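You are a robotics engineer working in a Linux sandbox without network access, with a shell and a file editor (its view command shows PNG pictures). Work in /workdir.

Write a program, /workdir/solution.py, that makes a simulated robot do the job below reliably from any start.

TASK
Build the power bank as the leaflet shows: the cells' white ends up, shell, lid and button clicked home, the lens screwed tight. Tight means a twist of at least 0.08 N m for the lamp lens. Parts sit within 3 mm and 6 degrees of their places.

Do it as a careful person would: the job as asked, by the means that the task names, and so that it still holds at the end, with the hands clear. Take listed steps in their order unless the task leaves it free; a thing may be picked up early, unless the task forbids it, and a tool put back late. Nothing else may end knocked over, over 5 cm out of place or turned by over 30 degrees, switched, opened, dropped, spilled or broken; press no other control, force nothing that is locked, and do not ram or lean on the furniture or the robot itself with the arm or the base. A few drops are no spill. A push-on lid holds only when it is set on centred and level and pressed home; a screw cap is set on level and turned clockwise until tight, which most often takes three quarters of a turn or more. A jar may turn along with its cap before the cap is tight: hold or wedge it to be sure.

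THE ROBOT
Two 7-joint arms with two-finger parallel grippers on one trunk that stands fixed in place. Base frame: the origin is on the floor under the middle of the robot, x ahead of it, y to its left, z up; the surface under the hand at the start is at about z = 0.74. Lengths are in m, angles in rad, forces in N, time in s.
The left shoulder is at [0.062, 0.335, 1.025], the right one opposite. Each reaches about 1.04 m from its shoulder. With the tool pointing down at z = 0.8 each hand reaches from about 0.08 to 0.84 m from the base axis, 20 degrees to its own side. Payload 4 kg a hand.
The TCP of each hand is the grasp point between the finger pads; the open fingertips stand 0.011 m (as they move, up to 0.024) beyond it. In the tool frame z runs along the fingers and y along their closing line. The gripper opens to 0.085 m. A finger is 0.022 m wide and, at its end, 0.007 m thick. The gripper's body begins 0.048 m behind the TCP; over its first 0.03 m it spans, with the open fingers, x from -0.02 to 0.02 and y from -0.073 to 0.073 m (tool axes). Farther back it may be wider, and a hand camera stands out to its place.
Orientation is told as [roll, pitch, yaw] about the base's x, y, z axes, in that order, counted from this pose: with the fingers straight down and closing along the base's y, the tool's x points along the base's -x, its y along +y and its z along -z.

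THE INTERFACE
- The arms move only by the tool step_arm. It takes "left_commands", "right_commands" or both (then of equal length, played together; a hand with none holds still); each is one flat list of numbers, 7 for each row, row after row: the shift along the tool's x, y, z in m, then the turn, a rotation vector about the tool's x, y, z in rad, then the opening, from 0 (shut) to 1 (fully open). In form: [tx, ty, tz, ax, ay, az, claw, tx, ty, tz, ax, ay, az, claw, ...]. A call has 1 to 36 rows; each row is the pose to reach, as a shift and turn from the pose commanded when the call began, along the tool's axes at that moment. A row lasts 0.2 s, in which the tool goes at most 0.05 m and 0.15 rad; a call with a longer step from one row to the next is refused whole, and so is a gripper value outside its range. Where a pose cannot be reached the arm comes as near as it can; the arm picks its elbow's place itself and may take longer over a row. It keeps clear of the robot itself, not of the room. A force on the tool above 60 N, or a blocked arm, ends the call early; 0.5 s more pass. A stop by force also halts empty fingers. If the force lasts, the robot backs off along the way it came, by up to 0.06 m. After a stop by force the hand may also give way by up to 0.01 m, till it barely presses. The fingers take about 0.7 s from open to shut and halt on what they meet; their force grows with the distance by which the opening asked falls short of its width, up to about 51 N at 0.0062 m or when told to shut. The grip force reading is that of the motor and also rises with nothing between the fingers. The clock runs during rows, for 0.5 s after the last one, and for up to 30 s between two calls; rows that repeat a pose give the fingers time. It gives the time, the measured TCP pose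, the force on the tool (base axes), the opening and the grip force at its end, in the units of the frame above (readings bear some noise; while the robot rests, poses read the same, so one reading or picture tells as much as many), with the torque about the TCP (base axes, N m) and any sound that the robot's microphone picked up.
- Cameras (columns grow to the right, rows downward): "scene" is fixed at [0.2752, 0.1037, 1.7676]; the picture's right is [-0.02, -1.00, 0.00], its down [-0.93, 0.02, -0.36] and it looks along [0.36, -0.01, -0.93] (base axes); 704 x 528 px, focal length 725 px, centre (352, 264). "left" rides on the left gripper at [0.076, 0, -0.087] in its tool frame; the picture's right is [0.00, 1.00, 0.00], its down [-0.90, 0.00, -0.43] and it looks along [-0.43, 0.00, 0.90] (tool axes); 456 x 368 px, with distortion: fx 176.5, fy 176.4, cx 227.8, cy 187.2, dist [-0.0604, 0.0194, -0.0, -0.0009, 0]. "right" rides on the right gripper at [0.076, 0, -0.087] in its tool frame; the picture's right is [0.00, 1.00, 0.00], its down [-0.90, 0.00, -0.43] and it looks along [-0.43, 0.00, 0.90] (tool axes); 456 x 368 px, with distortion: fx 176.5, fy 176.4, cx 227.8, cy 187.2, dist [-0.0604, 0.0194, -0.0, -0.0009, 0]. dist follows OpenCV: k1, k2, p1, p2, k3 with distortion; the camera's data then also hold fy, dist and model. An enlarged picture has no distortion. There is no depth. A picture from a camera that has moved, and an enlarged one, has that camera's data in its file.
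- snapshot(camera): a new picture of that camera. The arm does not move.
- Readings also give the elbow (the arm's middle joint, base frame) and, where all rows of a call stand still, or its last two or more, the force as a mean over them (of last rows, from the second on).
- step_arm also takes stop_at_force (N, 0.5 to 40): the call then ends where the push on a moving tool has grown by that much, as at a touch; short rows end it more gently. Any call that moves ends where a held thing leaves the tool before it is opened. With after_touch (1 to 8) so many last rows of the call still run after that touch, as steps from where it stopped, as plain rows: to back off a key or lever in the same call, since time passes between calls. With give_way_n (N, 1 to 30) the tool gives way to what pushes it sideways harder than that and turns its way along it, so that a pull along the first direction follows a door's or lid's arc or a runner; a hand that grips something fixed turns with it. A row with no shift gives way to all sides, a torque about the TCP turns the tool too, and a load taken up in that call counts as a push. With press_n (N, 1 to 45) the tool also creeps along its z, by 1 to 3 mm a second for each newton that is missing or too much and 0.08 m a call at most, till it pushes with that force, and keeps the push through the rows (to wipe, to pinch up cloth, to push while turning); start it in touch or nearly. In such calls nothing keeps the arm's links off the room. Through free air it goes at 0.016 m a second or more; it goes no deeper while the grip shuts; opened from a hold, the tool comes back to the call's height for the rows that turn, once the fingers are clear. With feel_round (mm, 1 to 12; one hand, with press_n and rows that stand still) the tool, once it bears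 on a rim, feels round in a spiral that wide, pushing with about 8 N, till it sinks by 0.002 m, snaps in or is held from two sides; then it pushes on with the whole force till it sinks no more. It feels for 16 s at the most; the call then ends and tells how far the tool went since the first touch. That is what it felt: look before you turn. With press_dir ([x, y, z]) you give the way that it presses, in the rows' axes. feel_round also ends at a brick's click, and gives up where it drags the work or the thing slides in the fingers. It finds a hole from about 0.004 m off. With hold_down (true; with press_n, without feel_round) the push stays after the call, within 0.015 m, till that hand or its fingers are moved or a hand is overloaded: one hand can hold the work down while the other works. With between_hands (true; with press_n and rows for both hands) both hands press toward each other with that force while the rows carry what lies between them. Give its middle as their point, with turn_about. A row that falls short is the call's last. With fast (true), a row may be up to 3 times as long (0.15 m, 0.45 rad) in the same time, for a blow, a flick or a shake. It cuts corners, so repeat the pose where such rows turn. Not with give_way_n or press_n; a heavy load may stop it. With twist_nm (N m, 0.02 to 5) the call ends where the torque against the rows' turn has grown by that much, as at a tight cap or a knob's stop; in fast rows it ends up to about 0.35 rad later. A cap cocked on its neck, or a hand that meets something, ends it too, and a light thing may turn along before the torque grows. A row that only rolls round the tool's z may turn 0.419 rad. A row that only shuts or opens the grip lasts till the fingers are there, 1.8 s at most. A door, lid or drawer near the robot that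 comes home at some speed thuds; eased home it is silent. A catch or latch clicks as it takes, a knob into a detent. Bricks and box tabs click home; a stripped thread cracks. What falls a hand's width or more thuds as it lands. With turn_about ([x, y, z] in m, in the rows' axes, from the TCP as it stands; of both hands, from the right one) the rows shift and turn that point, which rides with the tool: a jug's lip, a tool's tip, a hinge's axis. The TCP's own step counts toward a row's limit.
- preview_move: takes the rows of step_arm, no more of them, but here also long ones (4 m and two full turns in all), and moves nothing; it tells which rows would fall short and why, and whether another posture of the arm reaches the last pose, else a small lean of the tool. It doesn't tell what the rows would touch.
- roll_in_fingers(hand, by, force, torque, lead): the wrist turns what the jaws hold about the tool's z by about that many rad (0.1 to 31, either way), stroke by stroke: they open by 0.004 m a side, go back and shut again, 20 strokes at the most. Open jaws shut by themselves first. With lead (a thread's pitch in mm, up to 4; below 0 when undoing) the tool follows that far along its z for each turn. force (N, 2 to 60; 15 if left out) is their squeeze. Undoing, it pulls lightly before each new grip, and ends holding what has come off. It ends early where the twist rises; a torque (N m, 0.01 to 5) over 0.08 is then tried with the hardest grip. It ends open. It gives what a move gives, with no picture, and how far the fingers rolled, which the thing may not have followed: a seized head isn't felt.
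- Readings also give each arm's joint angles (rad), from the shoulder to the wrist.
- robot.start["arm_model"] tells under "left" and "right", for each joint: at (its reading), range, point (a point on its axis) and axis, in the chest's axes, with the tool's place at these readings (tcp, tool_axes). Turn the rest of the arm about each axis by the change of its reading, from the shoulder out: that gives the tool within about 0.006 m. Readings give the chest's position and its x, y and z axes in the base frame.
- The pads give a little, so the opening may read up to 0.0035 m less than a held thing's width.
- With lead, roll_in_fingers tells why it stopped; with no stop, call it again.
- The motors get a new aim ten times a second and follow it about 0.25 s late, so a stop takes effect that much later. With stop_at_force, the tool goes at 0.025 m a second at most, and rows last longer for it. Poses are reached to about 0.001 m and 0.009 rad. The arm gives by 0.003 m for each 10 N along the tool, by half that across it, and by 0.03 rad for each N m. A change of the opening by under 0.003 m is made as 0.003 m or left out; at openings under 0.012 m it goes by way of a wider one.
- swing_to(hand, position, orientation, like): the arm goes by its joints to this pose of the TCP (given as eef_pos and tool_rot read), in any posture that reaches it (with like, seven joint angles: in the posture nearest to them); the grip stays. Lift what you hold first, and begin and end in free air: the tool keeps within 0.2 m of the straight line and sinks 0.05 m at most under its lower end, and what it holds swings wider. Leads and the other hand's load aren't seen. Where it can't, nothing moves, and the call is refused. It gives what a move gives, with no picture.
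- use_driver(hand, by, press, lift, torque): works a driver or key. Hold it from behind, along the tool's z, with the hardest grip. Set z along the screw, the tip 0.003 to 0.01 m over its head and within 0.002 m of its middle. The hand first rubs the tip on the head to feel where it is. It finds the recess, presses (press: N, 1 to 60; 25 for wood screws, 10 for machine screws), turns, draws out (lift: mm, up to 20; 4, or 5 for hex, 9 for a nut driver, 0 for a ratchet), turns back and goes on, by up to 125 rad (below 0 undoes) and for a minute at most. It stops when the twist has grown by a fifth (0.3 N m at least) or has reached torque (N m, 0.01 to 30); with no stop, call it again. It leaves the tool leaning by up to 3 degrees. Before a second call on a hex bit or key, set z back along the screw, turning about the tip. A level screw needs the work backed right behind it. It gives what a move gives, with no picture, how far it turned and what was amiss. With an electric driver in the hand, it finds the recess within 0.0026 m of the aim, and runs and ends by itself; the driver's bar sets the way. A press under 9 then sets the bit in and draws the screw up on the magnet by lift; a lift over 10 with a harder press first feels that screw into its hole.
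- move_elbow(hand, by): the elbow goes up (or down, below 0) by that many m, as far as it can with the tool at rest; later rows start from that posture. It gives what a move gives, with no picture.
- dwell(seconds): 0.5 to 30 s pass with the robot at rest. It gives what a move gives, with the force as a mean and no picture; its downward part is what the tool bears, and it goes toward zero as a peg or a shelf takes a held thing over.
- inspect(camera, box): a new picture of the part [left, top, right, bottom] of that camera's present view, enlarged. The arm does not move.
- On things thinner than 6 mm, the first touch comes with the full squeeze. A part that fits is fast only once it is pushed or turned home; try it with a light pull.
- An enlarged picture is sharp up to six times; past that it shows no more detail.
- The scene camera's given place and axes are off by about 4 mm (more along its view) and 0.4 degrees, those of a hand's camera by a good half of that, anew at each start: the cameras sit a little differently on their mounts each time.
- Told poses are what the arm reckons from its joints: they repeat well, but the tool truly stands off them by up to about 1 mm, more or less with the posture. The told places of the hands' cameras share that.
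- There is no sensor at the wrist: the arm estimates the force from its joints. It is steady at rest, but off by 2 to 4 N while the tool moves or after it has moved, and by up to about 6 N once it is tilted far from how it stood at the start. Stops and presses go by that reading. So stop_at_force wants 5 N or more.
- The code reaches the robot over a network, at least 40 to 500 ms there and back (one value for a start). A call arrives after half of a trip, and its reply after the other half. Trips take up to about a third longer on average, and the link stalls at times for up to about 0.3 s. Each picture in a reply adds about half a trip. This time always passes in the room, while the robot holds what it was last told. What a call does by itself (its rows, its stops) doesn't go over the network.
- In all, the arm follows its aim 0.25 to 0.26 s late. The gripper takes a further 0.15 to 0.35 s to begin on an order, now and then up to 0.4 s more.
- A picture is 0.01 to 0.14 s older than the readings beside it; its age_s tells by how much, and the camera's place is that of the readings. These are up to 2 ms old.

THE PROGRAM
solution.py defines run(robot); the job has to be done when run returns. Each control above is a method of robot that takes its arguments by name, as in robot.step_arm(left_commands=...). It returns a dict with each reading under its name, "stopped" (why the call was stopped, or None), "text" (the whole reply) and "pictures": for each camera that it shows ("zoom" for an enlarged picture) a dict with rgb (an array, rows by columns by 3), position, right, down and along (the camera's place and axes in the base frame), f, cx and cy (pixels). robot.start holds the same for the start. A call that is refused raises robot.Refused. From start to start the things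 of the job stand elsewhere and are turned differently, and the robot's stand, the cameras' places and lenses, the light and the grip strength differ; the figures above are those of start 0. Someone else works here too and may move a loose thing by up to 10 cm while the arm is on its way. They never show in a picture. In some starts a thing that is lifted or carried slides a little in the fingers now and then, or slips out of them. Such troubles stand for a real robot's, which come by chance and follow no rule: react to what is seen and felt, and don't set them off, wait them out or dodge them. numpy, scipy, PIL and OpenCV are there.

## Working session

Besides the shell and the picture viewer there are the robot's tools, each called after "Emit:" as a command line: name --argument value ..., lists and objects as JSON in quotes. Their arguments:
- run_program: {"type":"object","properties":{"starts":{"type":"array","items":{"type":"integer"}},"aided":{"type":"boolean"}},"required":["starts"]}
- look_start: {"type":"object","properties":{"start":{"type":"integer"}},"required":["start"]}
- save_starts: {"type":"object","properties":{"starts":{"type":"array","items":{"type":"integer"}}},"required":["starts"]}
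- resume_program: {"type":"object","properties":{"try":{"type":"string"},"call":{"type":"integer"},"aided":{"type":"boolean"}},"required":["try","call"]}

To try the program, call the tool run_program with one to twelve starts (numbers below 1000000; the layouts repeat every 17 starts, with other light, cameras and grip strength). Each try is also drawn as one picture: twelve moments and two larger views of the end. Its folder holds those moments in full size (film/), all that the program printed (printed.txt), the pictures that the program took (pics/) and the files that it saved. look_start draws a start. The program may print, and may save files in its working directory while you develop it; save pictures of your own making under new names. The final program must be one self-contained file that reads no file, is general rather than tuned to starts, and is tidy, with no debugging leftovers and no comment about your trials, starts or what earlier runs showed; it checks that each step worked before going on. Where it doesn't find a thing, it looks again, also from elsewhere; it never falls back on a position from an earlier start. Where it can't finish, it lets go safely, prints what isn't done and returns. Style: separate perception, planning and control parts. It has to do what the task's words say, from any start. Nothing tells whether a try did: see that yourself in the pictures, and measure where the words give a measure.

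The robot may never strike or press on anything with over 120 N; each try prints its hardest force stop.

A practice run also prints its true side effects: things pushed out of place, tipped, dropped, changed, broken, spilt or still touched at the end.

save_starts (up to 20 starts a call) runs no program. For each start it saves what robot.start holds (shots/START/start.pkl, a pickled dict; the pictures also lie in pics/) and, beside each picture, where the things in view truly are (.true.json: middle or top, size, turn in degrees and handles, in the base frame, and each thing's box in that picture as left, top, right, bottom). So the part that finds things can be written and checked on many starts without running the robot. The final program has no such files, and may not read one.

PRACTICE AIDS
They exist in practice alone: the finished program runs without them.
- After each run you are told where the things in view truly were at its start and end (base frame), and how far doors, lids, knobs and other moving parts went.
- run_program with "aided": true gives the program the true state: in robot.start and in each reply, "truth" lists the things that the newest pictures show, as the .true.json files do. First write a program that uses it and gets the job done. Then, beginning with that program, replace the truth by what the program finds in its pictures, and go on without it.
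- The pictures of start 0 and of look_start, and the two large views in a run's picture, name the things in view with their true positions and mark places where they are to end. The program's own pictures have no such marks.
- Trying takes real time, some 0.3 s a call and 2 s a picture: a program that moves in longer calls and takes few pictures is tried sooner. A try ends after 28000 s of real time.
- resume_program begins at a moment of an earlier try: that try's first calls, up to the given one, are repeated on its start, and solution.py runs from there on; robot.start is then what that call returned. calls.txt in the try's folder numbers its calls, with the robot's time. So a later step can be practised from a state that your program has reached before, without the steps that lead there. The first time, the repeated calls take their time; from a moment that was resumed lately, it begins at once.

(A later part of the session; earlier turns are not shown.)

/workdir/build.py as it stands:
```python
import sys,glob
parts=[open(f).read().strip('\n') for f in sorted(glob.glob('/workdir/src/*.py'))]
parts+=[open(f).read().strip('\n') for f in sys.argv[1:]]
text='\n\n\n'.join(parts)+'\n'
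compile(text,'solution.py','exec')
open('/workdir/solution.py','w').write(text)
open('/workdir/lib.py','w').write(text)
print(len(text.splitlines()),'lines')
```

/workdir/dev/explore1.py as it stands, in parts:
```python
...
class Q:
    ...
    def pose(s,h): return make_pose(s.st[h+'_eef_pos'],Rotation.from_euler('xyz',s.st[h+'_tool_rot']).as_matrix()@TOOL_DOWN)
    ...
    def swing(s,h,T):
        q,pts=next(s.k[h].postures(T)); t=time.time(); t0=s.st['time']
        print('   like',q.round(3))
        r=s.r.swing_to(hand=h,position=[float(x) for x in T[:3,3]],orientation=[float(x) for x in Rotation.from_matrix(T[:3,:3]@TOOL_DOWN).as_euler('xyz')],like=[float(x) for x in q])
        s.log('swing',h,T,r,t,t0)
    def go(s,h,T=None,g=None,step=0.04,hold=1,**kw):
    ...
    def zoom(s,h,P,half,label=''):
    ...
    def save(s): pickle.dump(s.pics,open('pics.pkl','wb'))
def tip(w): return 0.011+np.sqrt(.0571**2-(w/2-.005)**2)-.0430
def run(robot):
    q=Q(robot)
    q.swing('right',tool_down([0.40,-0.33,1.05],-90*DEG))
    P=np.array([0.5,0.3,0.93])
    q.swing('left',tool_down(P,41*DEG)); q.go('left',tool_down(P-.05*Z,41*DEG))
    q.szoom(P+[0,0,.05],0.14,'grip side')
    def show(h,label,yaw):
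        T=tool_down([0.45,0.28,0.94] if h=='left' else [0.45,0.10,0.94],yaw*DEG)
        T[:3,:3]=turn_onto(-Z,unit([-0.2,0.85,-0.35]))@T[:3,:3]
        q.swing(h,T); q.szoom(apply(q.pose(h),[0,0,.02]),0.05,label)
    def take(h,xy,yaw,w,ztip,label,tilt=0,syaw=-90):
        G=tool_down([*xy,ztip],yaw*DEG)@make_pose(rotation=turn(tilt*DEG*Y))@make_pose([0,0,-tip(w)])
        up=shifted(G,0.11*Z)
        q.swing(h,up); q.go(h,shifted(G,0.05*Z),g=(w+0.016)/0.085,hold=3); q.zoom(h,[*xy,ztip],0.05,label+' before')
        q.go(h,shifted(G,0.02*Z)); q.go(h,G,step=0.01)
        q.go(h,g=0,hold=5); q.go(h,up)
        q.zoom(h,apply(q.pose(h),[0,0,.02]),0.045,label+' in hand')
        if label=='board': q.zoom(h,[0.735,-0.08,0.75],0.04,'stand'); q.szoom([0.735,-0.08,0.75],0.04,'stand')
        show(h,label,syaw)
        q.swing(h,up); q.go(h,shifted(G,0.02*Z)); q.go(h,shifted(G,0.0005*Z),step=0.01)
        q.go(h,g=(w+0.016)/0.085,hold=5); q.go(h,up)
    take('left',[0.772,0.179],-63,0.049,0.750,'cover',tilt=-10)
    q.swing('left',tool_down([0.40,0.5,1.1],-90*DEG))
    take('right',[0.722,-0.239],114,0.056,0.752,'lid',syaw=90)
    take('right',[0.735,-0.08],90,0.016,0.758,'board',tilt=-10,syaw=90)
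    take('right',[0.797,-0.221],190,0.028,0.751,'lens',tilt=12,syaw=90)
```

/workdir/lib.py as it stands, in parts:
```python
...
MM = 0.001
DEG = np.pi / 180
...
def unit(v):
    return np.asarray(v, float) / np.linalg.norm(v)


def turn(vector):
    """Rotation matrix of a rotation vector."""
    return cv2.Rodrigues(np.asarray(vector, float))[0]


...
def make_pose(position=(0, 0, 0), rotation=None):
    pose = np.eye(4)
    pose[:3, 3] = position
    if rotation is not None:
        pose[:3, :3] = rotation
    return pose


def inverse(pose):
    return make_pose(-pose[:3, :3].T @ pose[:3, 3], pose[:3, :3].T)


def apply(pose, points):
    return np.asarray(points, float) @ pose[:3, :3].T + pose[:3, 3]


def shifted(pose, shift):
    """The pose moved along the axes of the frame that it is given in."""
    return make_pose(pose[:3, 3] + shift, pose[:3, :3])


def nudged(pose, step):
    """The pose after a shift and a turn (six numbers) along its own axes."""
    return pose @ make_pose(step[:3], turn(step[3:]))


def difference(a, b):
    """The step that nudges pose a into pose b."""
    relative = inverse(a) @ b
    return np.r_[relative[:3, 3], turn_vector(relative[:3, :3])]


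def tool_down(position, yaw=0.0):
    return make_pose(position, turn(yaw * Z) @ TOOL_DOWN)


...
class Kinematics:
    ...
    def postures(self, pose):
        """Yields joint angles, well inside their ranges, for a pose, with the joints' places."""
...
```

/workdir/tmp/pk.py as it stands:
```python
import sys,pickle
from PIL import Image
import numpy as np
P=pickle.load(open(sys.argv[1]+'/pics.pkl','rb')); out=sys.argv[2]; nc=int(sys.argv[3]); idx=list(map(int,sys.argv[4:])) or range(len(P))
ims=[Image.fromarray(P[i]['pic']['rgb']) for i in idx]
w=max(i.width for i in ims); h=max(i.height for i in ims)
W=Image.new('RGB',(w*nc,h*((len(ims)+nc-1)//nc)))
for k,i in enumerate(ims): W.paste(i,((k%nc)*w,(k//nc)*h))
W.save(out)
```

Emit:
run_program --starts '[8]' --aided true

```text
start 8: the program ran to its end; ended at 156 s after 67 calls; force stops 0; side effects: none; picture: runs/005_start8/film.png
truly, at the start (base frame, m): lithium cell middle [0.589, 0.117, 0.778], turned -76.0 degrees; lithium cell middle [0.523, 0.359, 0.778], turned -168.0 degrees; lithium cell middle [0.555, 0.406, 0.778], turned 92.0 degrees; lithium cell middle [0.665, 0.199, 0.778], turned -54.0 degrees; lithium cell middle [0.741, 0.016, 0.778], turned 128.0 degrees; lithium cell middle [0.599, 0.334, 0.778], turned 47.0 degrees; contact cover middle [0.772, 0.179, 0.755], turned 117.0 degrees; charging board middle [0.735, -0.08, 0.759], turned -90.0 degrees; power bank shell middle [0.631, -0.023, 0.774], turned -28.0 degrees; power bank lid middle [0.722, -0.239, 0.756], turned -66.0 degrees; power button middle [0.454, -0.135, 0.747], turned 164.0 degrees; lamp lens middle [0.797, -0.221, 0.755], turned -41.0 degrees; cell holder middle [0.645, 0.08, 0.756], turned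 -90.0 degrees; green work mat middle [0.66, 0.08, 0.747], turned -90.0 degrees
truly, at the end (base frame, m): lithium cell middle [0.589, 0.117, 0.778], turned -76.0 degrees; lithium cell middle [0.523, 0.359, 0.778], turned -168.0 degrees; lithium cell middle [0.555, 0.406, 0.778], turned 92.0 degrees; lithium cell middle [0.627, 0.213, 0.755], turned -110.0 degrees; lithium cell middle [0.741, 0.016, 0.778], turned 128.0 degrees; lithium cell middle [0.599, 0.334, 0.778], turned 47.0 degrees; contact cover middle [0.773, 0.18, 0.755], turned 117.0 degrees; charging board middle [0.734, -0.08, 0.759], turned -90.0 degrees; power bank shell middle [0.631, -0.023, 0.774], turned -28.0 degrees; power bank lid middle [0.722, -0.24, 0.756], turned -66.0 degrees; power button middle [0.454, -0.135, 0.747], turned 164.0 degrees; lamp lens middle [0.797, -0.221, 0.755], turned -40.0 degrees; power bank leaflet middle [0.932, 0.087, 0.873], turned -90.0 degrees; green work mat middle [0.66, 0.08, 0.747], turned -90.0 degrees; cell holder middle [0.645, 0.08, 0.756], turned -90.0 degrees; white plug middle [0.427, 0.669, 0.751], turned -90.0 degrees
0.188, 1.283, -1.799] w 0.0319 F [2.4, -0.4, -0.3] sim 2.4 real 1.9
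go right [ 0.735 -0.084  0.893] err [-0.9  0.1  1.3] [-0.1  0.2  0.3] None [0.278, 1.166, 0.026, 0.379, -0.195, 1.55, -1.833] w 0.0319 F [1.5, -1.1, 1.4] sim 1.5 real 1.0
   like [ 0.142  1.049  0.     0.672 -0.007  1.211  0.034]
swing right [ 0.792 -0.222  0.885] err [-0.3 -0.4 -0. ] [-0.2  0.2  0.2] None [0.129, 1.054, -0.038, 0.661, 0.026, 1.22, 0.026] w 0.0319 F [1.7, 0.0, 1.2] sim 6.3 real 3.6
go right [ 0.792 -0.222  0.825] err [-0.   0.7 -0.5] [ 0.3 -0.2 -0.3] None [0.143, 1.094, -0.009, 0.77, 0.01, 1.065, 0.019] w 0.0441 F [1.1, 0.6, 1.6] sim 1.7 real 1.3
zoom 12 lens before
go right [ 0.792 -0.222  0.795] err [ 0.7 -0.5 -0. ] [-0.2  0.1  0.2] None [0.134, 1.127, -0.017, 0.792, 0.005, 1.014, 0.035] w 0.0441 F [2.2, -0.6, 2.9] sim 1.7 real 0.8
go right [ 0.792 -0.222  0.775] err [-1.3  0.3  0.9] [-0.   0.1 -0.4] None [0.138, 1.155, -0.012, 0.794, 0.005, 0.984, 0.024] w 0.0441 F [2.4, 0.7, 0.6] sim 1.3 real 0.7
go right [ 0.793 -0.221  0.776] err [ 0.2  0.  -0.2] [0. 0. 0.] None [0.138, 1.155, -0.012, 0.794, 0.005, 0.984, 0.024] w 0.0275 F [1.4, 0.9, 2.3] sim 2.4 real 2.1
go right [ 0.792 -0.222  0.885] err [ 0.8 -0.  -0.9] [-0.1 -0.2  0.1] None [0.136, 1.045, -0.016, 0.686, 0.005, 1.199, 0.033] w 0.0275 F [1.7, 0.2, 2.2] sim 2.2 real 2.7
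zoom 13 lens in hand
   like [ 0.317  0.807  0.     1.742 -1.418  1.21  -0.868]
swing right [0.45 0.1  0.94] err [-0.2 -0.2 -0.1] [-0.1 -0.2 -0.2] None [0.29, 0.806, -0.044, 1.742, -1.4, 1.18, -0.878] w 0.0275 F [-1.0, 1.8, -0.8] sim 7.8 real 9.0
szoom 14 lens
   like [ 0.142  1.049  0.     0.672 -0.007  1.211  0.034]
swing right [ 0.792 -0.222  0.885] err [-0.1 -0.2 -0.6] [-0.1  0.1  0.1] None [0.147, 1.052, 0.023, 0.667, -0.031, 1.216, 0.047] w 0.0275 F [0.8, -1.6, 2.3] sim 8.0 real 9.4
go right [ 0.792 -0.222  0.795] err [-0.2 -0.1  0.6] [ 0.2 -0.1 -0.3] None [0.152, 1.126, 0.024, 0.792, -0.03, 1.012, 0.038] w 0.0275 F [1.2, 0.6, 2.2] sim 2.2 real 2.6
go right [ 0.792 -0.222  0.775] err [-0.7 -0.3  0.2] [ 0.1 -0.2  0.2] None [0.15, 1.148, 0.021, 0.81, -0.03, 0.97, 0.049] w 0.0275 F [0.3, -0.2, 2.4] sim 1.6 real 1.7
go right [ 0.793 -0.222  0.776] err [0.2 0.  0. ] [ 0.   0.  -0.1] None [0.15, 1.148, 0.021, 0.812, -0.03, 0.969, 0.047] w 0.0444 F [0.0, -0.3, 1.9] sim 2.5 real 1.9
go right [ 0.792 -0.222  0.885] err [ 0.9  0.2 -1.7] [-0.1  0.2  0.1] None [0.147, 1.051, 0.021, 0.674, -0.028, 1.211, 0.045] w 0.0444 F [2.2, -1.7, 1.8] sim 2.3 real 1.2
```

```bash
cd /workdir; D=$(ls -d runs/* | tail -1); grep -v "^go" $D/printed.txt | cut -c1-200 | sed 's/ F \[.*\] sim/ sim/' | head -24; grep "zoom" $D/printed.txt | tr '\n' ';'
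```

```text
   like [-0.004  0.088  0.     1.755 -0.     1.299  1.575]
swing right [ 0.4  -0.33  1.05] err [0.3 0.4 0. ] [ 0.1  0.  -0.1] None [-0.087, 0.091, -0.091, 1.754, 0.009, 1.297, 1.564] w 0.0853 sim 3.3 real 1.9
   like [ 0.065  0.429  0.     1.705 -0.     1.007  2.361]
swing left [0.5  0.3  0.93] err [-0.3  0.1  0.1] [-0.2  0.1 -0.1] None [0.052, 0.428, -0.019, 1.709, 0.009, 1.004, 2.354] w 0.0853 sim 2.7 real 1.5
szoom 0 grip side
   like [ 0.143  1.122  0.     0.516 -0.145  1.404 -2.168]
swing left [0.77  0.182 0.881] err [ 0.  -0.1 -0.3] [-0.1 -0.1  0. ] None [0.141, 1.127, -0.003, 0.504, -0.141, 1.412, -2.169] w 0.0853 sim 14.5 real 7.7
zoom 1 cover before
zoom 2 cover in hand
   like [ 0.624  0.933  0.     1.413  0.678  1.813 -2.407]
swing left [0.45 0.28 0.94] err [ 0.3  0.1 -0.2] [-0.2 -0.2  0.2] None [0.649, 0.935, 0.047, 1.412, 0.658, 1.799, -2.389] w 0.0487 sim 3.9 real 4.7
szoom 3 cover
   like [ 0.143  1.122  0.     0.516 -0.145  1.404 -2.168]
swing left [0.77  0.182 0.881] err [-0.1 -0.1  0.2] [-0.  -0.1 -0.2] None [0.136, 1.127, -0.03, 0.504, -0.113, 1.412, -2.173] w 0.0487 sim 4.8 real 5.4
   like [-0.467  0.16   0.     1.509 -0.     1.473 -1.104]
swing left [0.4 0.5 1.1] err [-0.3  0.7  0. ] [ 0.2 -0.   0.3] None [-0.452, 0.157, 0.023, 1.513, -0.005, 1.468, -1.103] w 0.0653 sim 4.0 real 2.8
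   like [ 0.135  1.019  0.     0.723 -0.     1.4   -1.287]
swing right [ 0.722 -0.239  0.882] err [ 0.3  0.  -0.1] [0.1 0.2 0.2] None [0.145, 1.021, 0.035, 0.716, -0.033, 1.407, -1.269] w 0.0853 sim 9.1 real 5.0
zoom 4 lid before
zoom 5 lid in hand
   like [ 0.317  0.807  0.     1.742 -1.418  1.21  -0.868]
swing right [0.45 0.1  0.94] err [-0.1  0.2 -0.8] [ 0.2 -0.3  0.1] None [0.293, 0.808, -0.038, 1.735, -1.396, 1.183, -0.88] w 0.056 sim 5.3 real 6.4
szoom 6 lid
   like [ 0.135  1.019  0.     0.723 -0.     1.4   -1.287]
szoom 0 grip side;zoom 1 cover before;zoom 2 cover in hand;szoom 3 cover;zoom 4 lid before;zoom 5 lid in hand;szoom 6 lid;zoom 7 board before;zoom 8 board in hand;zoom 9 stand;szoom 10 stand;szoom 11 board;zoom 12 lens before;zoom 13 lens in hand;szoom 14 lens;
```

```bash
cd /workdir; D=$(ls -d runs/* | tail -1); python3 tmp/pk.py $D tmp/a.png 2 0 3 10 11 14 6;  python3 tmp/pk.py $D tmp/b.png 3 2 5 8 9 12 13; grep -n "stopped" $D/printed.txt | cut -c1-250; grep "^go left" $D/printed.txt | cut -c1-75
```

```text
go left [0.5  0.3  0.88] err [ 0.4 -0.3 -0.5] [ 0.1 -0.2  0.2] None [0.047,
go left [0.77  0.182 0.821] err [0.1 0.2 0.2] [-0.1 -0.1  0. ] None [0.141,
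go left [0.77  0.182 0.791] err [ 0.  -0.3  0.2] [ 0.3  0.1 -0.1] None [0.1
go left [0.77  0.182 0.771] err [ 0.3 -0.2  0.2] [-0.2  0.3  0. ] None [0.1
go left [0.771 0.182 0.772] err [ 0.   0.1 -0.1] [ 0.  -0.1 -0.1] None [0.1
go left [0.77  0.182 0.881] err [-0.3  0.5 -0.9] [0. 0. 0.] None [0.147, 1.
go left [0.77  0.182 0.791] err [ 0.2  0.4 -0.1] [ 0.1 -0.1  0.2] None [0.1
go left [0.77  0.182 0.772] err [-0.2 -0.5 -0.5] [-0.1  0.3 -0.3] None [0.1
go left [0.771 0.183 0.771] err [0.1 0.2 0.1] [0. 0. 0.] None [0.133, 1.211
go left [0.77  0.182 0.881] err [ 0.4 -0.3  0.9] [ 0.  -0.2  0.3] None [0.1
```

View /workdir/tmp/a.png

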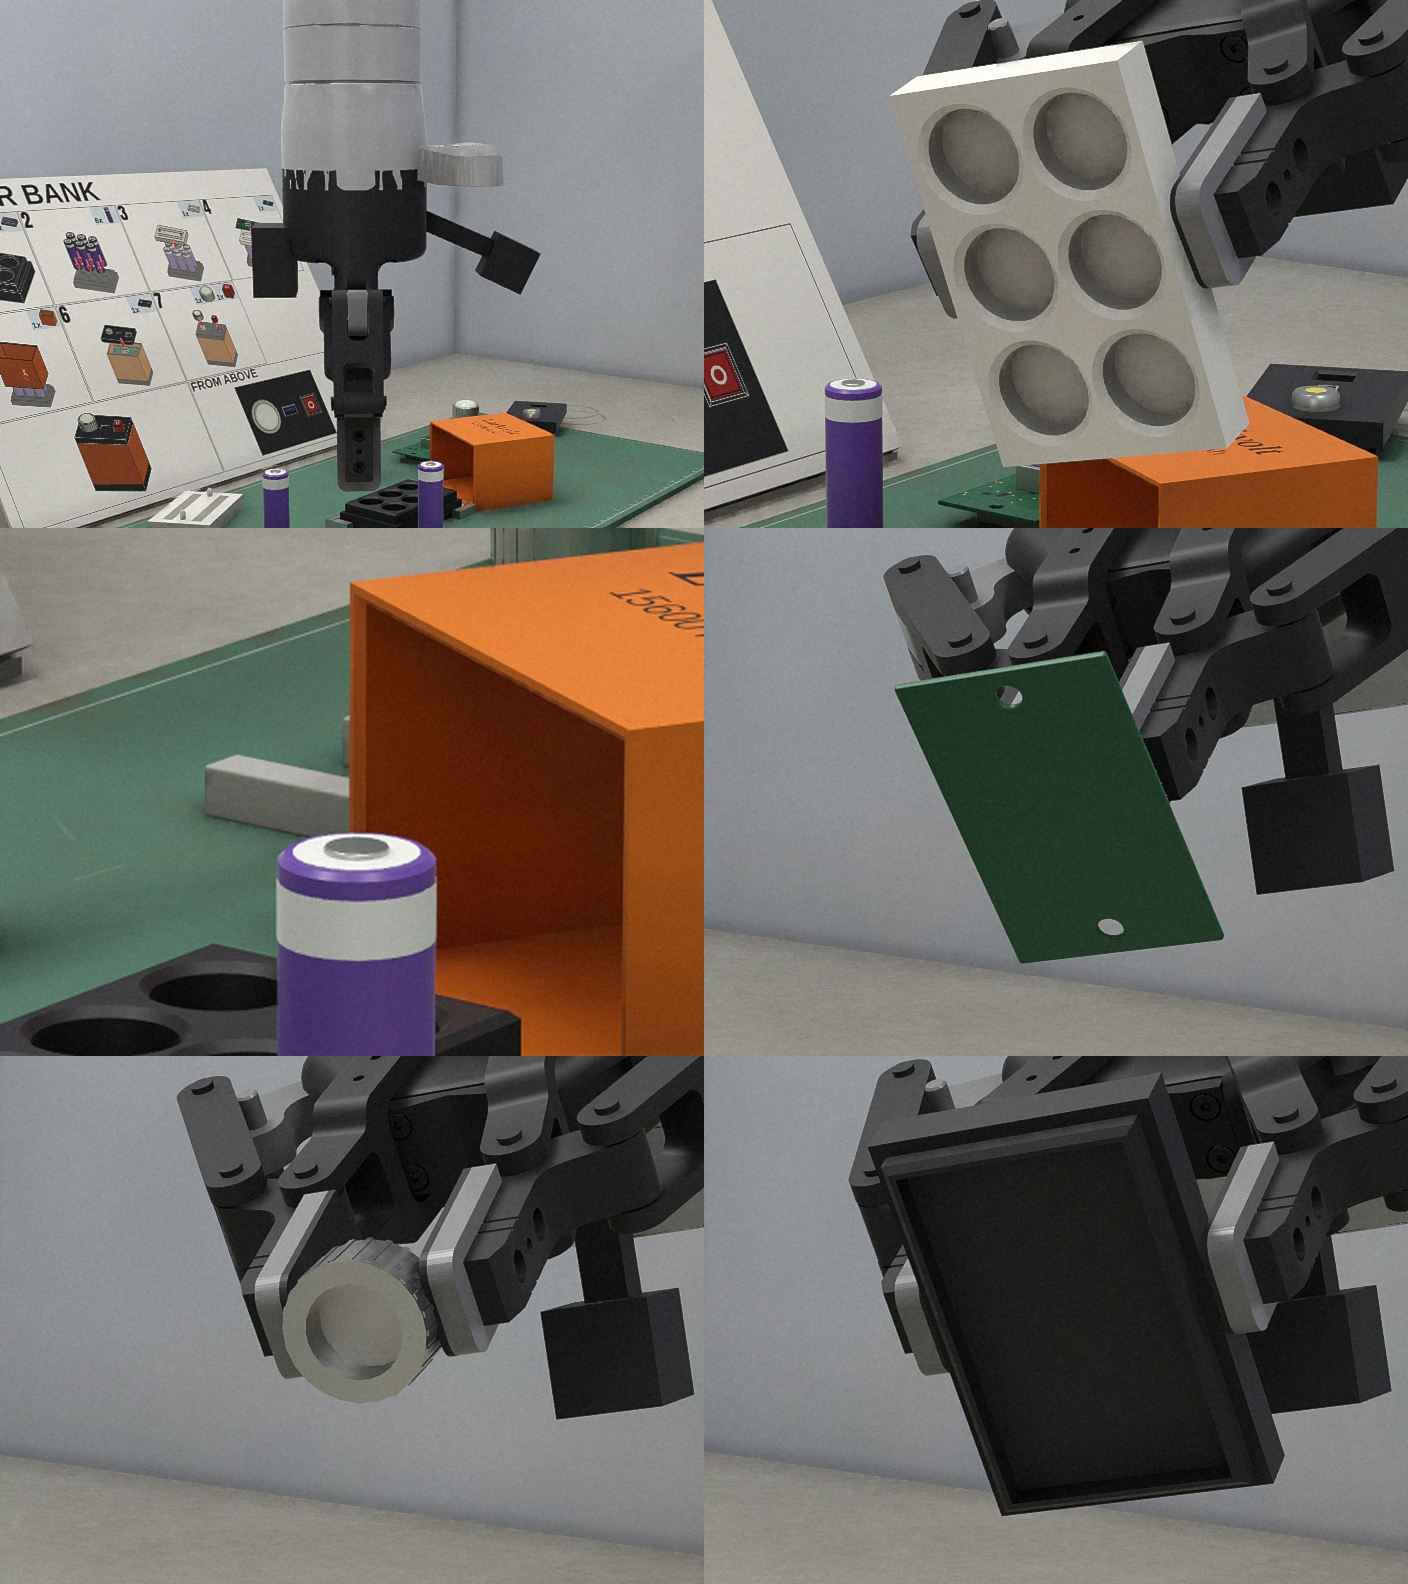

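View /workdir/tmp/b.png

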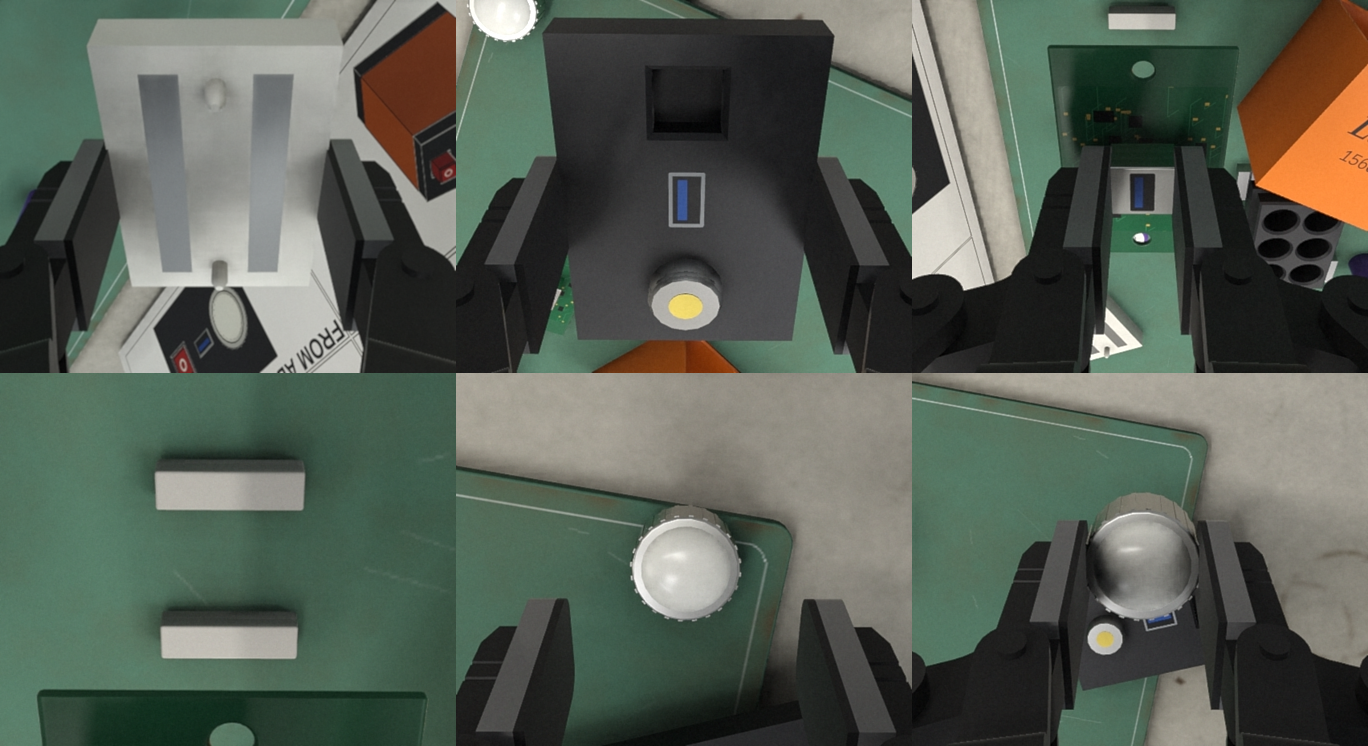

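```bash
cd /workdir
python3 - <<'E'
s=open('/workdir/dev/explore1.py').read()
open('/workdir/dev/q.py','w').write(s[:s.index('def run(')])
E
cat > dev/explore2.py <<'E'
def look(q,h,P,yaw,height,ahead,half,label,tilt=0):
    # camera `height` over P, P lies `ahead` beyond the camera's nadir
    T=tool_down([0,0,0],yaw*DEG)@make_pose(rotation=turn(tilt*DEG*Y))
    f=turn(yaw*DEG*Z)@X
    T[:3,3]=np.array(P)+height*Z-ahead*f-T[:3,:3]@[.076,0,-.087]
    if not list(q.k[h].postures(T)): print('skip',label,yaw); return
    a=q.pose(h); d=difference(a,T)
    if np.linalg.norm(d[3:])>0.5 or np.linalg.norm(d[:3])>0.2:
        if a[2,3]<0.93: q.go(h,shifted(a,(0.95-a[2,3])*Z))
        U=shifted(T,max(0,0.95-T[2,3])*Z)
        if not list(q.k[h].postures(U)): print('skip2',label,yaw); return
        q.swing(h,U)
    q.go(h,T,hold=3); q.zoom(h,P,half,label)
    return T
def run(robot):
    q=Q(robot)
    H=[0.595,0.08,0.76]
    q.swing('right',tool_down([0.40,-0.33,1.05],-90*DEG))
    T=look(q,'left',H,-90,0.19,0.0,0.055,'holder')
    for d in [(1,0,0),(-1,0,0),(0,.5,0),(0,-.5,0),(0,0,-10),(0,0,10),(20,0,0),(-20,0,0),(.3,0,0)]:
        rows=[[*(np.array(d)*MM),0,0,0,1.]]*2
        r=robot.step_arm(left_commands=[float(x) for x in np.ravel(rows)]); q.st.update(r)
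        q.zoom('left',H,0.055,'step %s'%(d,)); 
        r=robot.dwell(seconds=1); q.st.update(r); q.zoom('left',H,0.055,'dwell')
    for g in (1,.7,.25,0):
        q.go('left',g=g,hold=4); q.zoom('left',apply(q.pose('left'),[0.011,0,0.003]),0.042,'fingers')
    q.go('left',g=1,hold=3)
    for yaw,hh,ah in [(-90,.34,0),(-90,.18,.07),(180,.19,0),(90,.19,0),(90,.18,.07)]: look(q,'left',H,yaw,hh,ah,0.055,'holder')
    for yaw,hh,ah in [(90,.19,0),(90,.18,.08),(180,.18,.08),(-90,.18,.08)]:
        look(q,'left',[0.629,0.228,0.755],yaw,hh,ah,0.05,'cover')
    for yaw,hh,ah in [(-90,.17,0),(-90,.17,.08),(90,.17,.08)]:
        look(q,'left',[0.646,0.361,0.778],yaw,hh,ah,0.035,'cell')
    q.go('left',shifted(q.pose('left'),.1*Z)); q.swing('left',tool_down([0.40,0.45,1.05],-90*DEG))
    for yaw,hh,ah in [(90,.19,0.03),(90,.34,0),(90,.18,.07),(180,.19,0.03),(-90,.19,0)]: look(q,'right',H,yaw,hh,ah,0.055,'holder')
    for g in (.7,1):
        q.go('right',g=g,hold=4); q.zoom('right',apply(q.pose('right'),[0.011,0,0.003]),0.042,'fingers')
    for name,P,half,hh in [('shell',[0.565,-0.085,0.783],0.07,0.19),('board',[0.685,-0.08,0.759],0.045,0.2),('lid',[0.704,-0.23,0.756],0.055,0.16),('lens',[0.582,-0.239,0.755],0.025,0.15),('button',[0.433,-0.196,0.747],0.02,0.14)]:
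        for yaw,ah in [(90,0),(90,.08),(170,.08),(-90,.08)]: look(q,'right',P,yaw,hh,ah,half,name)
E
python3 build.py dev/q.py dev/explore2.py
cat > src/b_models.py <<'E'
# ======================================================================================== the parts

# Colour channels, as weights on R, G and B, in which a surface stands out from what is round it.
CHANNELS = {
    "bright": (0.3, 0.4, 0.3), "dark": (-0.3, -0.4, -0.3), "purple": (0.3, -1.0, 0.7), "warm": (0.7, -0.5, -0.2),
    "blue": (-0.4, -0.3, 0.7), "yellow": (0.35, 0.35, -0.7), "green": (-1.0, 1.45, -1.0), "any": None,
}


@dataclass
class Patch:
    """A convex shape whose outline shows as an edge; a flat one shows only from its normal's side."""
    points: np.ndarray
    channel: str
    normal: np.ndarray = None


def rectangle(length, width, z, x=0.0, y=0.0):
    return np.array([[x + i * length / 2, y + j * width / 2, z] for i in (-1, 1) for j in (-1, 1)]) * MM


def circle(diameter, z, x=0.0, y=0.0, count=40):
    angles = np.arange(count) * 2 * np.pi / count
    return np.c_[x + diameter / 2 * np.cos(angles), y + diameter / 2 * np.sin(angles), np.full(count, z)] * MM


def block(length, width, bottom, top):
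    return np.r_[rectangle(length, width, bottom), rectangle(length, width, top)]
E
cat > src/c_vision.py <<'E'
# ======================================================================================== perception

class View:
    """An enlarged (so undistorted) picture with the pose of its camera."""

    def __init__(self, picture, camera, tool=None, opening=None):
        self.rgb = np.asarray(picture["rgb"], np.float32)
        self.focal = picture["f"]
        self.centre = np.array([picture["cx"], picture["cy"]]) - 0.5
        self.size = np.array(self.rgb.shape[1::-1])
        self.camera, self.tool, self.opening = camera, tool, opening
        self._channels = {}

    def project(self, points):
        local = apply(inverse(self.camera), points)
        return self.focal * local[..., :2] / np.maximum(local[..., 2:], 1e-3) + self.centre

    def on_plane(self, pixels, height):
        """Where the rays through some pixels meet a level plane."""
        flat = (np.asarray(pixels, float) - self.centre) / self.focal
        rays = np.concatenate([flat, np.ones_like(flat[..., :1])], -1) @ self.camera[:3, :3].T
        return self.camera[:3, 3] + rays * (height - self.camera[2, 3]) / np.minimum(rays[..., 2:], -1e-3)

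    def contains(self, pixels, margin=0):
        return ((pixels >= margin) & (pixels <= self.size - 1 - margin)).all(-1)

    def channel(self, name):
        if name not in self._channels:
            weights = CHANNELS[name]
            plain = self.rgb if weights is None else self.rgb @ np.float32(weights)
            self._channels[name] = cv2.GaussianBlur(plain, (0, 0), 0.9)
        return self._channels[name]


def outline_samples(view, patch, pose, spacing):
    """Points along a patch's outline: the two corners each lies between, its share, and its length in pixels."""
    pixels = view.project(apply(pose, patch.points))
    first = cv2.convexHull(pixels.astype(np.float32), returnPoints=False).ravel()
    second = np.roll(first, -1)
    lengths = np.linalg.norm(pixels[second] - pixels[first], axis=1)
    counts = np.clip((lengths / spacing).astype(int), 1, 100)
    side = np.repeat(np.arange(len(first)), counts)
    share = (np.arange(len(side)) - np.repeat(np.cumsum(counts) - counts, counts) + 0.5) / counts[side]
    along = (pixels[second] - pixels[first])[side] / np.maximum(lengths[side, None], 1e-9)
    return first[side], second[side], share[:, None], along, (lengths / counts)[side]


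def find_edges(view, channel, pixels, along, reach):
    """Searches across an outline for the step down of a channel: its distance outward, and its steepness."""
    outward = np.c_[along[:, 1], -along[:, 0]]
    steps = np.arange(-reach - 2, reach + 3)
    grid = (pixels[:, None, None] + steps[None, :, None, None] * outward[:, None, None]
            + np.array([-2.0, 0.0, 2.0])[None, None, :, None] * along[:, None, None]).astype(np.float32)
    image = view.channel(channel)
    values = cv2.remap(image, grid.reshape(len(pixels), -1, 2), None, cv2.INTER_LINEAR, borderMode=cv2.BORDER_REPLICATE)
    profile = values.reshape(len(pixels), len(steps), 3, -1).mean(2)
    slope = (profile[:, :-2] - profile[:, 2:]) / 2
    slope = slope[..., 0] if image.ndim == 2 else np.sqrt((slope ** 2).mean(-1))
    inner = slope[:, 1:-1]
    peaks = np.where((inner >= slope[:, :-2]) & (inner >= slope[:, 2:]), np.maximum(inner, 0), 0)
    best = np.argmax(np.sqrt(peaks) * np.exp(-0.5 * (steps[2:-2] / reach) ** 2), axis=1)
    rows = np.arange(len(pixels))
    before, peak, after = slope[rows, best], slope[rows, best + 1], slope[rows, best + 2]
    fraction = np.clip(0.5 * (after - before) / np.maximum(2 * peak - before - after, 1e-6), -0.5, 0.5)
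    return outward, steps[2:-2][best] + fraction, peaks[rows, best]
E
cat > dev/dims.py <<'E'
# joint fit of part dimensions and poses over several views (development only)
import sys,pickle,json; sys.path.insert(0,'/workdir')
from lib import *
from PIL import Image
def told(p): return make_pose(p['position'],Rotation.from_matrix(np.array([p['right'],p['down'],p['along']]).T).as_matrix())
def match(view,patches,pose,reach,hide=None):
    out=[]
    for k,pa in enumerate(patches):
        if pa.normal is not None and (pose[:3,:3]@pa.normal)@unit(view.camera[:3,3]-apply(pose,pa.points.mean(0)))<0.15: continue
        i,j,t,al,ln=outline_samples(view,pa,pose,5)
        P=apply(pose,pa.points[i]*(1-t)+pa.points[j]*t); px=view.project(P); ok=view.contains(px,4)
        if hide: ok&=~hide(view,P)
        if not ok.any(): continue
        i,j,t,al,ln,px=i[ok],j[ok],t[ok],al[ok],ln[ok],px[ok]
        n,d,s=find_edges(view,pa.channel,px,al,reach)
        out.append((k,i,j,t,n,px+n*d[:,None],np.sqrt(ln/5)*np.clip((s-0.7)/4,0,1)))
    return out
def resid(view,patches,pose,M):
    return np.concatenate([((view.project(apply(pose,patches[k].points[i]*(1-t)+patches[k].points[j]*t))-e)*n).sum(1)*w for k,i,j,t,n,e,w in M] or [np.zeros(0)])
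def draw(view,patches,pose,scale=2):
    im=cv2.resize(view.rgb.astype(np.uint8),None,fx=scale,fy=scale,interpolation=cv2.INTER_CUBIC)
    for pa in patches:
        if pa.normal is not None and (pose[:3,:3]@pa.normal)@unit(view.camera[:3,3]-apply(pose,pa.points.mean(0)))<0.15: continue
        i,j,t,al,ln=outline_samples(view,pa,pose,5)
        for p in view.project(apply(pose,pa.points[i]*(1-t)+pa.points[j]*t)):
            cv2.circle(im,tuple(np.round(((p+.5)*scale-.5)*16).astype(int)),14,(255,0,255),-1,cv2.LINE_AA,4)
    return im
def sheet(ims,nc,out):
    w=max(i.shape[1] for i in ims); h=max(i.shape[0] for i in ims)
    W=Image.new('RGB',(w*nc,h*((len(ims)+nc-1)//nc)))
    for k,i in enumerate(ims): W.paste(Image.fromarray(i),((k%nc)*w,(k//nc)*h))
    W.save(out)
def solve(views,poses,make,par,free,reaches=(14,9,6,4,3,3),sig=None,shared=False):
    """per-view poses (or one shared) + free parameters"""
    par=dict(par); poses=list(poses)
    for it,reach in enumerate(reaches):
        fr=free if it>=2 else []
        Ms=[match(v,make(par),poses[0 if shared else k],reach) for k,v in enumerate(views)]
        def f(x):
            p=dict(par); p.update({n:par[n]+x[k] for k,n in enumerate(fr)}); pa=make(p); x=x[len(fr):].reshape(-1,6)
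            T=[nudged(T0,d*[MM,MM,MM,.01,.01,.01]) for T0,d in zip(poses,x)]
            return np.concatenate([resid(v,pa,T[0 if shared else k],Ms[k]) for k,v in enumerate(views)]+[x.ravel()*0.3])
        r=least_squares(f,np.zeros(len(fr)+6*len(poses)),loss='cauchy',f_scale=reach/5,diff_step=None,max_nfev=12)
        par.update({n:par[n]+r.x[k] for k,n in enumerate(fr)})
        poses=[nudged(T0,d*[MM,MM,MM,.01,.01,.01]) for T0,d in zip(poses,r.x[len(fr):].reshape(-1,6))]
    print({n:round(par[n],2) for n in free},'median',np.median(np.abs(r.fun[r.fun!=0])).round(2))
    return par,poses
E
```

```text
254 lines
```

Emit:
run_program --starts '[13]' --aided true

```text
start 13: the program ran to its end; ended at 346 s after 170 calls; force stops 0; side effects: none; picture: runs/006_start13/film.png
truly, at the start (base frame, m): lithium cell middle [0.491, 0.112, 0.778], turned -79.0 degrees; lithium cell middle [0.487, 0.338, 0.778], turned -4.0 degrees; lithium cell middle [0.499, 0.282, 0.778], turned -32.0 degrees; lithium cell middle [0.739, -0.026, 0.778], turned -148.0 degrees; lithium cell middle [0.68, 0.131, 0.778], turned 11.0 degrees; lithium cell middle [0.646, 0.361, 0.778], turned -17.0 degrees; contact cover middle [0.629, 0.228, 0.755], turned 167.0 degrees; charging board middle [0.685, -0.08, 0.759], turned -90.0 degrees; power bank shell middle [0.565, -0.085, 0.783], turned -94.0 degrees; power bank lid middle [0.704, -0.23, 0.756], turned -98.0 degrees; power button middle [0.433, -0.196, 0.747], turned 24.0 degrees; lamp lens middle [0.582, -0.239, 0.755], turned 85.0 degrees; cell holder middle [0.595, 0.08, 0.756], turned -90.0 degrees; green work mat middle [0.61, 0.08, 0.747], turned -90.0 degrees
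truly, at the end (base frame, m): lithium cell middle [0.491, 0.112, 0.778], turned -79.0 degrees; lithium cell middle [0.487, 0.338, 0.778], turned -4.0 degrees; lithium cell middle [0.499, 0.282, 0.778], turned -32.0 degrees; lithium cell middle [0.739, -0.026, 0.778], turned -148.0 degrees; lithium cell middle [0.68, 0.131, 0.778], turned 11.0 degrees; lithium cell middle [0.646, 0.361, 0.778], turned -17.0 degrees; contact cover middle [0.629, 0.228, 0.755], turned 167.0 degrees; charging board middle [0.685, -0.08, 0.759], turned -90.0 degrees; power bank shell middle [0.565, -0.085, 0.783], turned -94.0 degrees; power bank lid middle [0.704, -0.23, 0.756], turned -98.0 degrees; power button middle [0.433, -0.196, 0.747], turned 24.0 degrees; lamp lens middle [0.582, -0.239, 0.755], turned 85.0 degrees; cell holder middle [0.595, 0.08, 0.756], turned -90.0 degrees; green work mat middle [0.61, 0.08, 0.747], turned -90.0 degrees; white plug middle [0.377, 0.669, 0.751], turned -90.0 degrees; mini computer middle [0.492, 0.697, 0.774], turned -90.0 degrees
586 -0.239  0.95 ] err [-0.1  0.2  0.6] [ 0.  -0.1  0. ] None [0.155, 0.606, -0.019, 1.326, 0.007, 1.21, -0.344] w 0.0853 F [0.4, 0.8, -0.7] sim 2.0 real 1.1
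   like [ 0.177  0.599  0.     1.339 -0.     1.203  1.393]
swing right [ 0.582 -0.235  0.95 ] err [ 0.2 -0.2  0.2] [ 0.  -0.1 -0.1] None [0.171, 0.6, -0.01, 1.337, 0.005, 1.204, 1.388] w 0.0853 F [1.0, -0.4, 0.8] sim 5.8 real 3.5
go right [ 0.582 -0.235  0.818] err [-0.1 -0.3 -0.1] [ 0.  -0.1 -0.1] None [0.18, 0.761, 0.003, 1.51, -0.005, 0.873, 1.396] w 0.0853 F [0.7, -0.5, -0.5] sim 2.1 real 1.2
zoom 54 lens
go right [ 0.582 -0.235  0.95 ] err [-0.   0.6  0.9] [0. 0. 0.] None [0.169, 0.599, -0.012, 1.339, 0.007, 1.204, 1.386] w 0.0853 F [0.6, 0.3, -1.4] sim 2.0 real 1.1
   like [ 0.51   0.378  0.     1.713  0.     1.05  -2.08 ]
swing right [ 0.433 -0.12   0.95 ] err [-0.3 -0.7 -0.1] [-0.1  0.   0.1] None [0.525, 0.375, 0.023, 1.717, -0.009, 1.047, -2.07] w 0.0853 F [0.1, -0.3, 0.4] sim 10.8 real 6.2
go right [ 0.433 -0.12   0.8  ] err [0.2 0.1 0. ] [0.  0.  0.1] None [0.531, 0.625, 0.031, 1.901, -0.031, 0.616, -2.051] w 0.0853 F [2.5, -1.1, 0.2] sim 2.1 real 1.5
zoom 55 button
go right [ 0.433 -0.2    0.8  ] err [-0.  -0.3  0. ] [ 0.   0.  -0.3] None [0.332, 0.578, 0.0, 2.012, -0.002, 0.55, -1.908] w 0.0853 F [0.1, -0.3, 0.1] sim 2.2 real 1.3
zoom 56 button
go right [ 0.433 -0.2    0.95 ] err [-0.2  0.2  0.2] [-0.1 -0.  -0.2] None [0.347, 0.307, 0.019, 1.82, -0.007, 1.012, -1.901] w 0.0853 F [0.4, -1.1, -0.9] sim 1.9 real 1.1
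   like [ 0.336  0.32   0.     1.803  0.     1.019 -0.511]
swing right [ 0.437 -0.197  0.95 ] err [-0.1  0.1  0.2] [ 0.2  0.  -0.3] None [0.321, 0.321, -0.023, 1.799, 0.012, 1.023, -0.527] w 0.0853 F [-0.3, -0.9, 0.3] sim 4.9 real 2.9
go right [ 0.437 -0.197  0.8  ] err [ 0.3  0.2 -0.2] [-0.2  0.1  0.2] None [0.321, 0.586, -0.019, 1.995, 0.014, 0.56, -0.52] w 0.0853 F [-0.2, -0.3, 0.2] sim 2.2 real 1.2
zoom 57 button
go right [ 0.437 -0.196  0.95 ] err [0.1 0.3 0.5] [0. 0. 0.] None [0.316, 0.319, -0.024, 1.803, 0.005, 1.019, -0.513] w 0.0853 F [0.0, -1.1, 0.1] sim 2.0 real 1.1
   like [0.351 0.315 0.    1.81  0.    1.017 1.22 ]
swing right [ 0.433 -0.192  0.95 ] err [ 0.3 -0.2  0.1] [ 0.   0.  -0.1] None [0.368, 0.314, 0.023, 1.812, -0.007, 1.016, 1.227] w 0.0853 F [0.4, 0.3, 0.5] sim 5.8 real 3.1
go right [ 0.433 -0.192  0.8  ] err [-0.2  0.1 -0.5] [ 0.   0.  -0.1] None [0.353, 0.583, 0.002, 2.002, 0.0, 0.557, 1.216] w 0.0853 F [-0.5, 0.2, -0.1] sim 2.1 real 1.5
zoom 58 button
```

```bash
cd /workdir; python3 build.py; cat > dev/d1.py <<'E'
import sys; sys.path.insert(0,'/workdir/dev')
from dims import *
P=pickle.load(open('runs/006_start13/pics.pkl','rb'))
print([(k,p['label']) for k,p in enumerate(P)][18:])
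def holder(p):
    top=p['h']
    out=[Patch(np.r_[block(84,56,p['zb'],p['zs']),block(p['pl'],p['pw'],p['zs'],top-1.2)],'dark'),Patch(rectangle(p['tl'],p['tw'],top),'bright',Z)]
    for x in(-1,0,1):
        for y in(-.5,.5):
            out+=[Patch(circle(p['d1'],top,x*p['px'],y*p['py']),'dark',Z),Patch(circle(p['dd'],p['zd'],x*p['px'],y*p['py']),'bright',Z)]
    return out
par=dict(h=20,zb=0,zs=12,pl=78,pw=50,tl=76,tw=48,d1=21.5,dd=10,zd=4.3,px=23,py=23)
ks=[0,23,24,25,26,27]
V=[View(P[k]['pic'],told(P[k]['pic'])) for k in ks]
T0=make_pose([0.595,0.08,0.746],turn(-90*DEG*Z))
par,T=solve(V,[T0]*len(V),holder,par,['zs','tl','tw','d1','dd','zd','px','py'],reaches=(20,12,8,5,4,3,3))
for t in T: d=difference(T0,t); print((d[:3]/MM).round(2),(d[3:]/DEG).round(2))
sheet([draw(v,holder(par),t,1.5) for v,t in zip(V,T)][2:6],2,'tmp/a.png')
E
python3 dev/d1.py
```

```text
264 lines
[(18, 'dwell'), (19, 'fingers'), (20, 'fingers'), (21, 'fingers'), (22, 'fingers'), (23, 'holder'), (24, 'holder'), (25, 'holder'), (26, 'holder'), (27, 'holder'), (28, 'cover'), (29, 'cover'), (30, 'cover'), (31, 'cover'), (32, 'cell'), (33, 'cell'), (34, 'cell'), (35, 'holder'), (36, 'holder'), (37, 'holder'), (38, 'fingers'), (39, 'fingers'), (40, 'shell'), (41, 'shell'), (42, 'shell'), (43, 'shell'), (44, 'board'), (45, 'board'), (46, 'board'), (47, 'lid'), (48, 'lid'), (49, 'lid'), (50, 'lid'), (51, 'lens'), (52, 'lens'), (53, 'lens'), (54, 'lens'), (55, 'button'), (56, 'button'), (57, 'button'), (58, 'button')]
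{'zs': np.float64(14.86), 'tl': np.float64(74.07), 'tw': np.float64(46.72), 'd1': np.float64(21.16), 'dd': np.float64(9.84), 'zd': np.float64(5.46), 'px': np.float64(23.44), 'py': np.float64(22.46)} median 0.06
[-2.39  1.06  7.16] [-0.07  0.12 -0.01]
[-3.12  0.8  10.69] [-0.02  0.08  0.  ]
[-4.05  0.96  6.61] [-0.08  0.08 -0.01]
[0.09 2.85 7.06] [0.03 0.02 0.  ]
[ 1.41 -0.18  7.11] [ 0.   -0.1  -0.01]
[2.99 0.19 6.76] [ 0.01 -0.01 -0.01]
```

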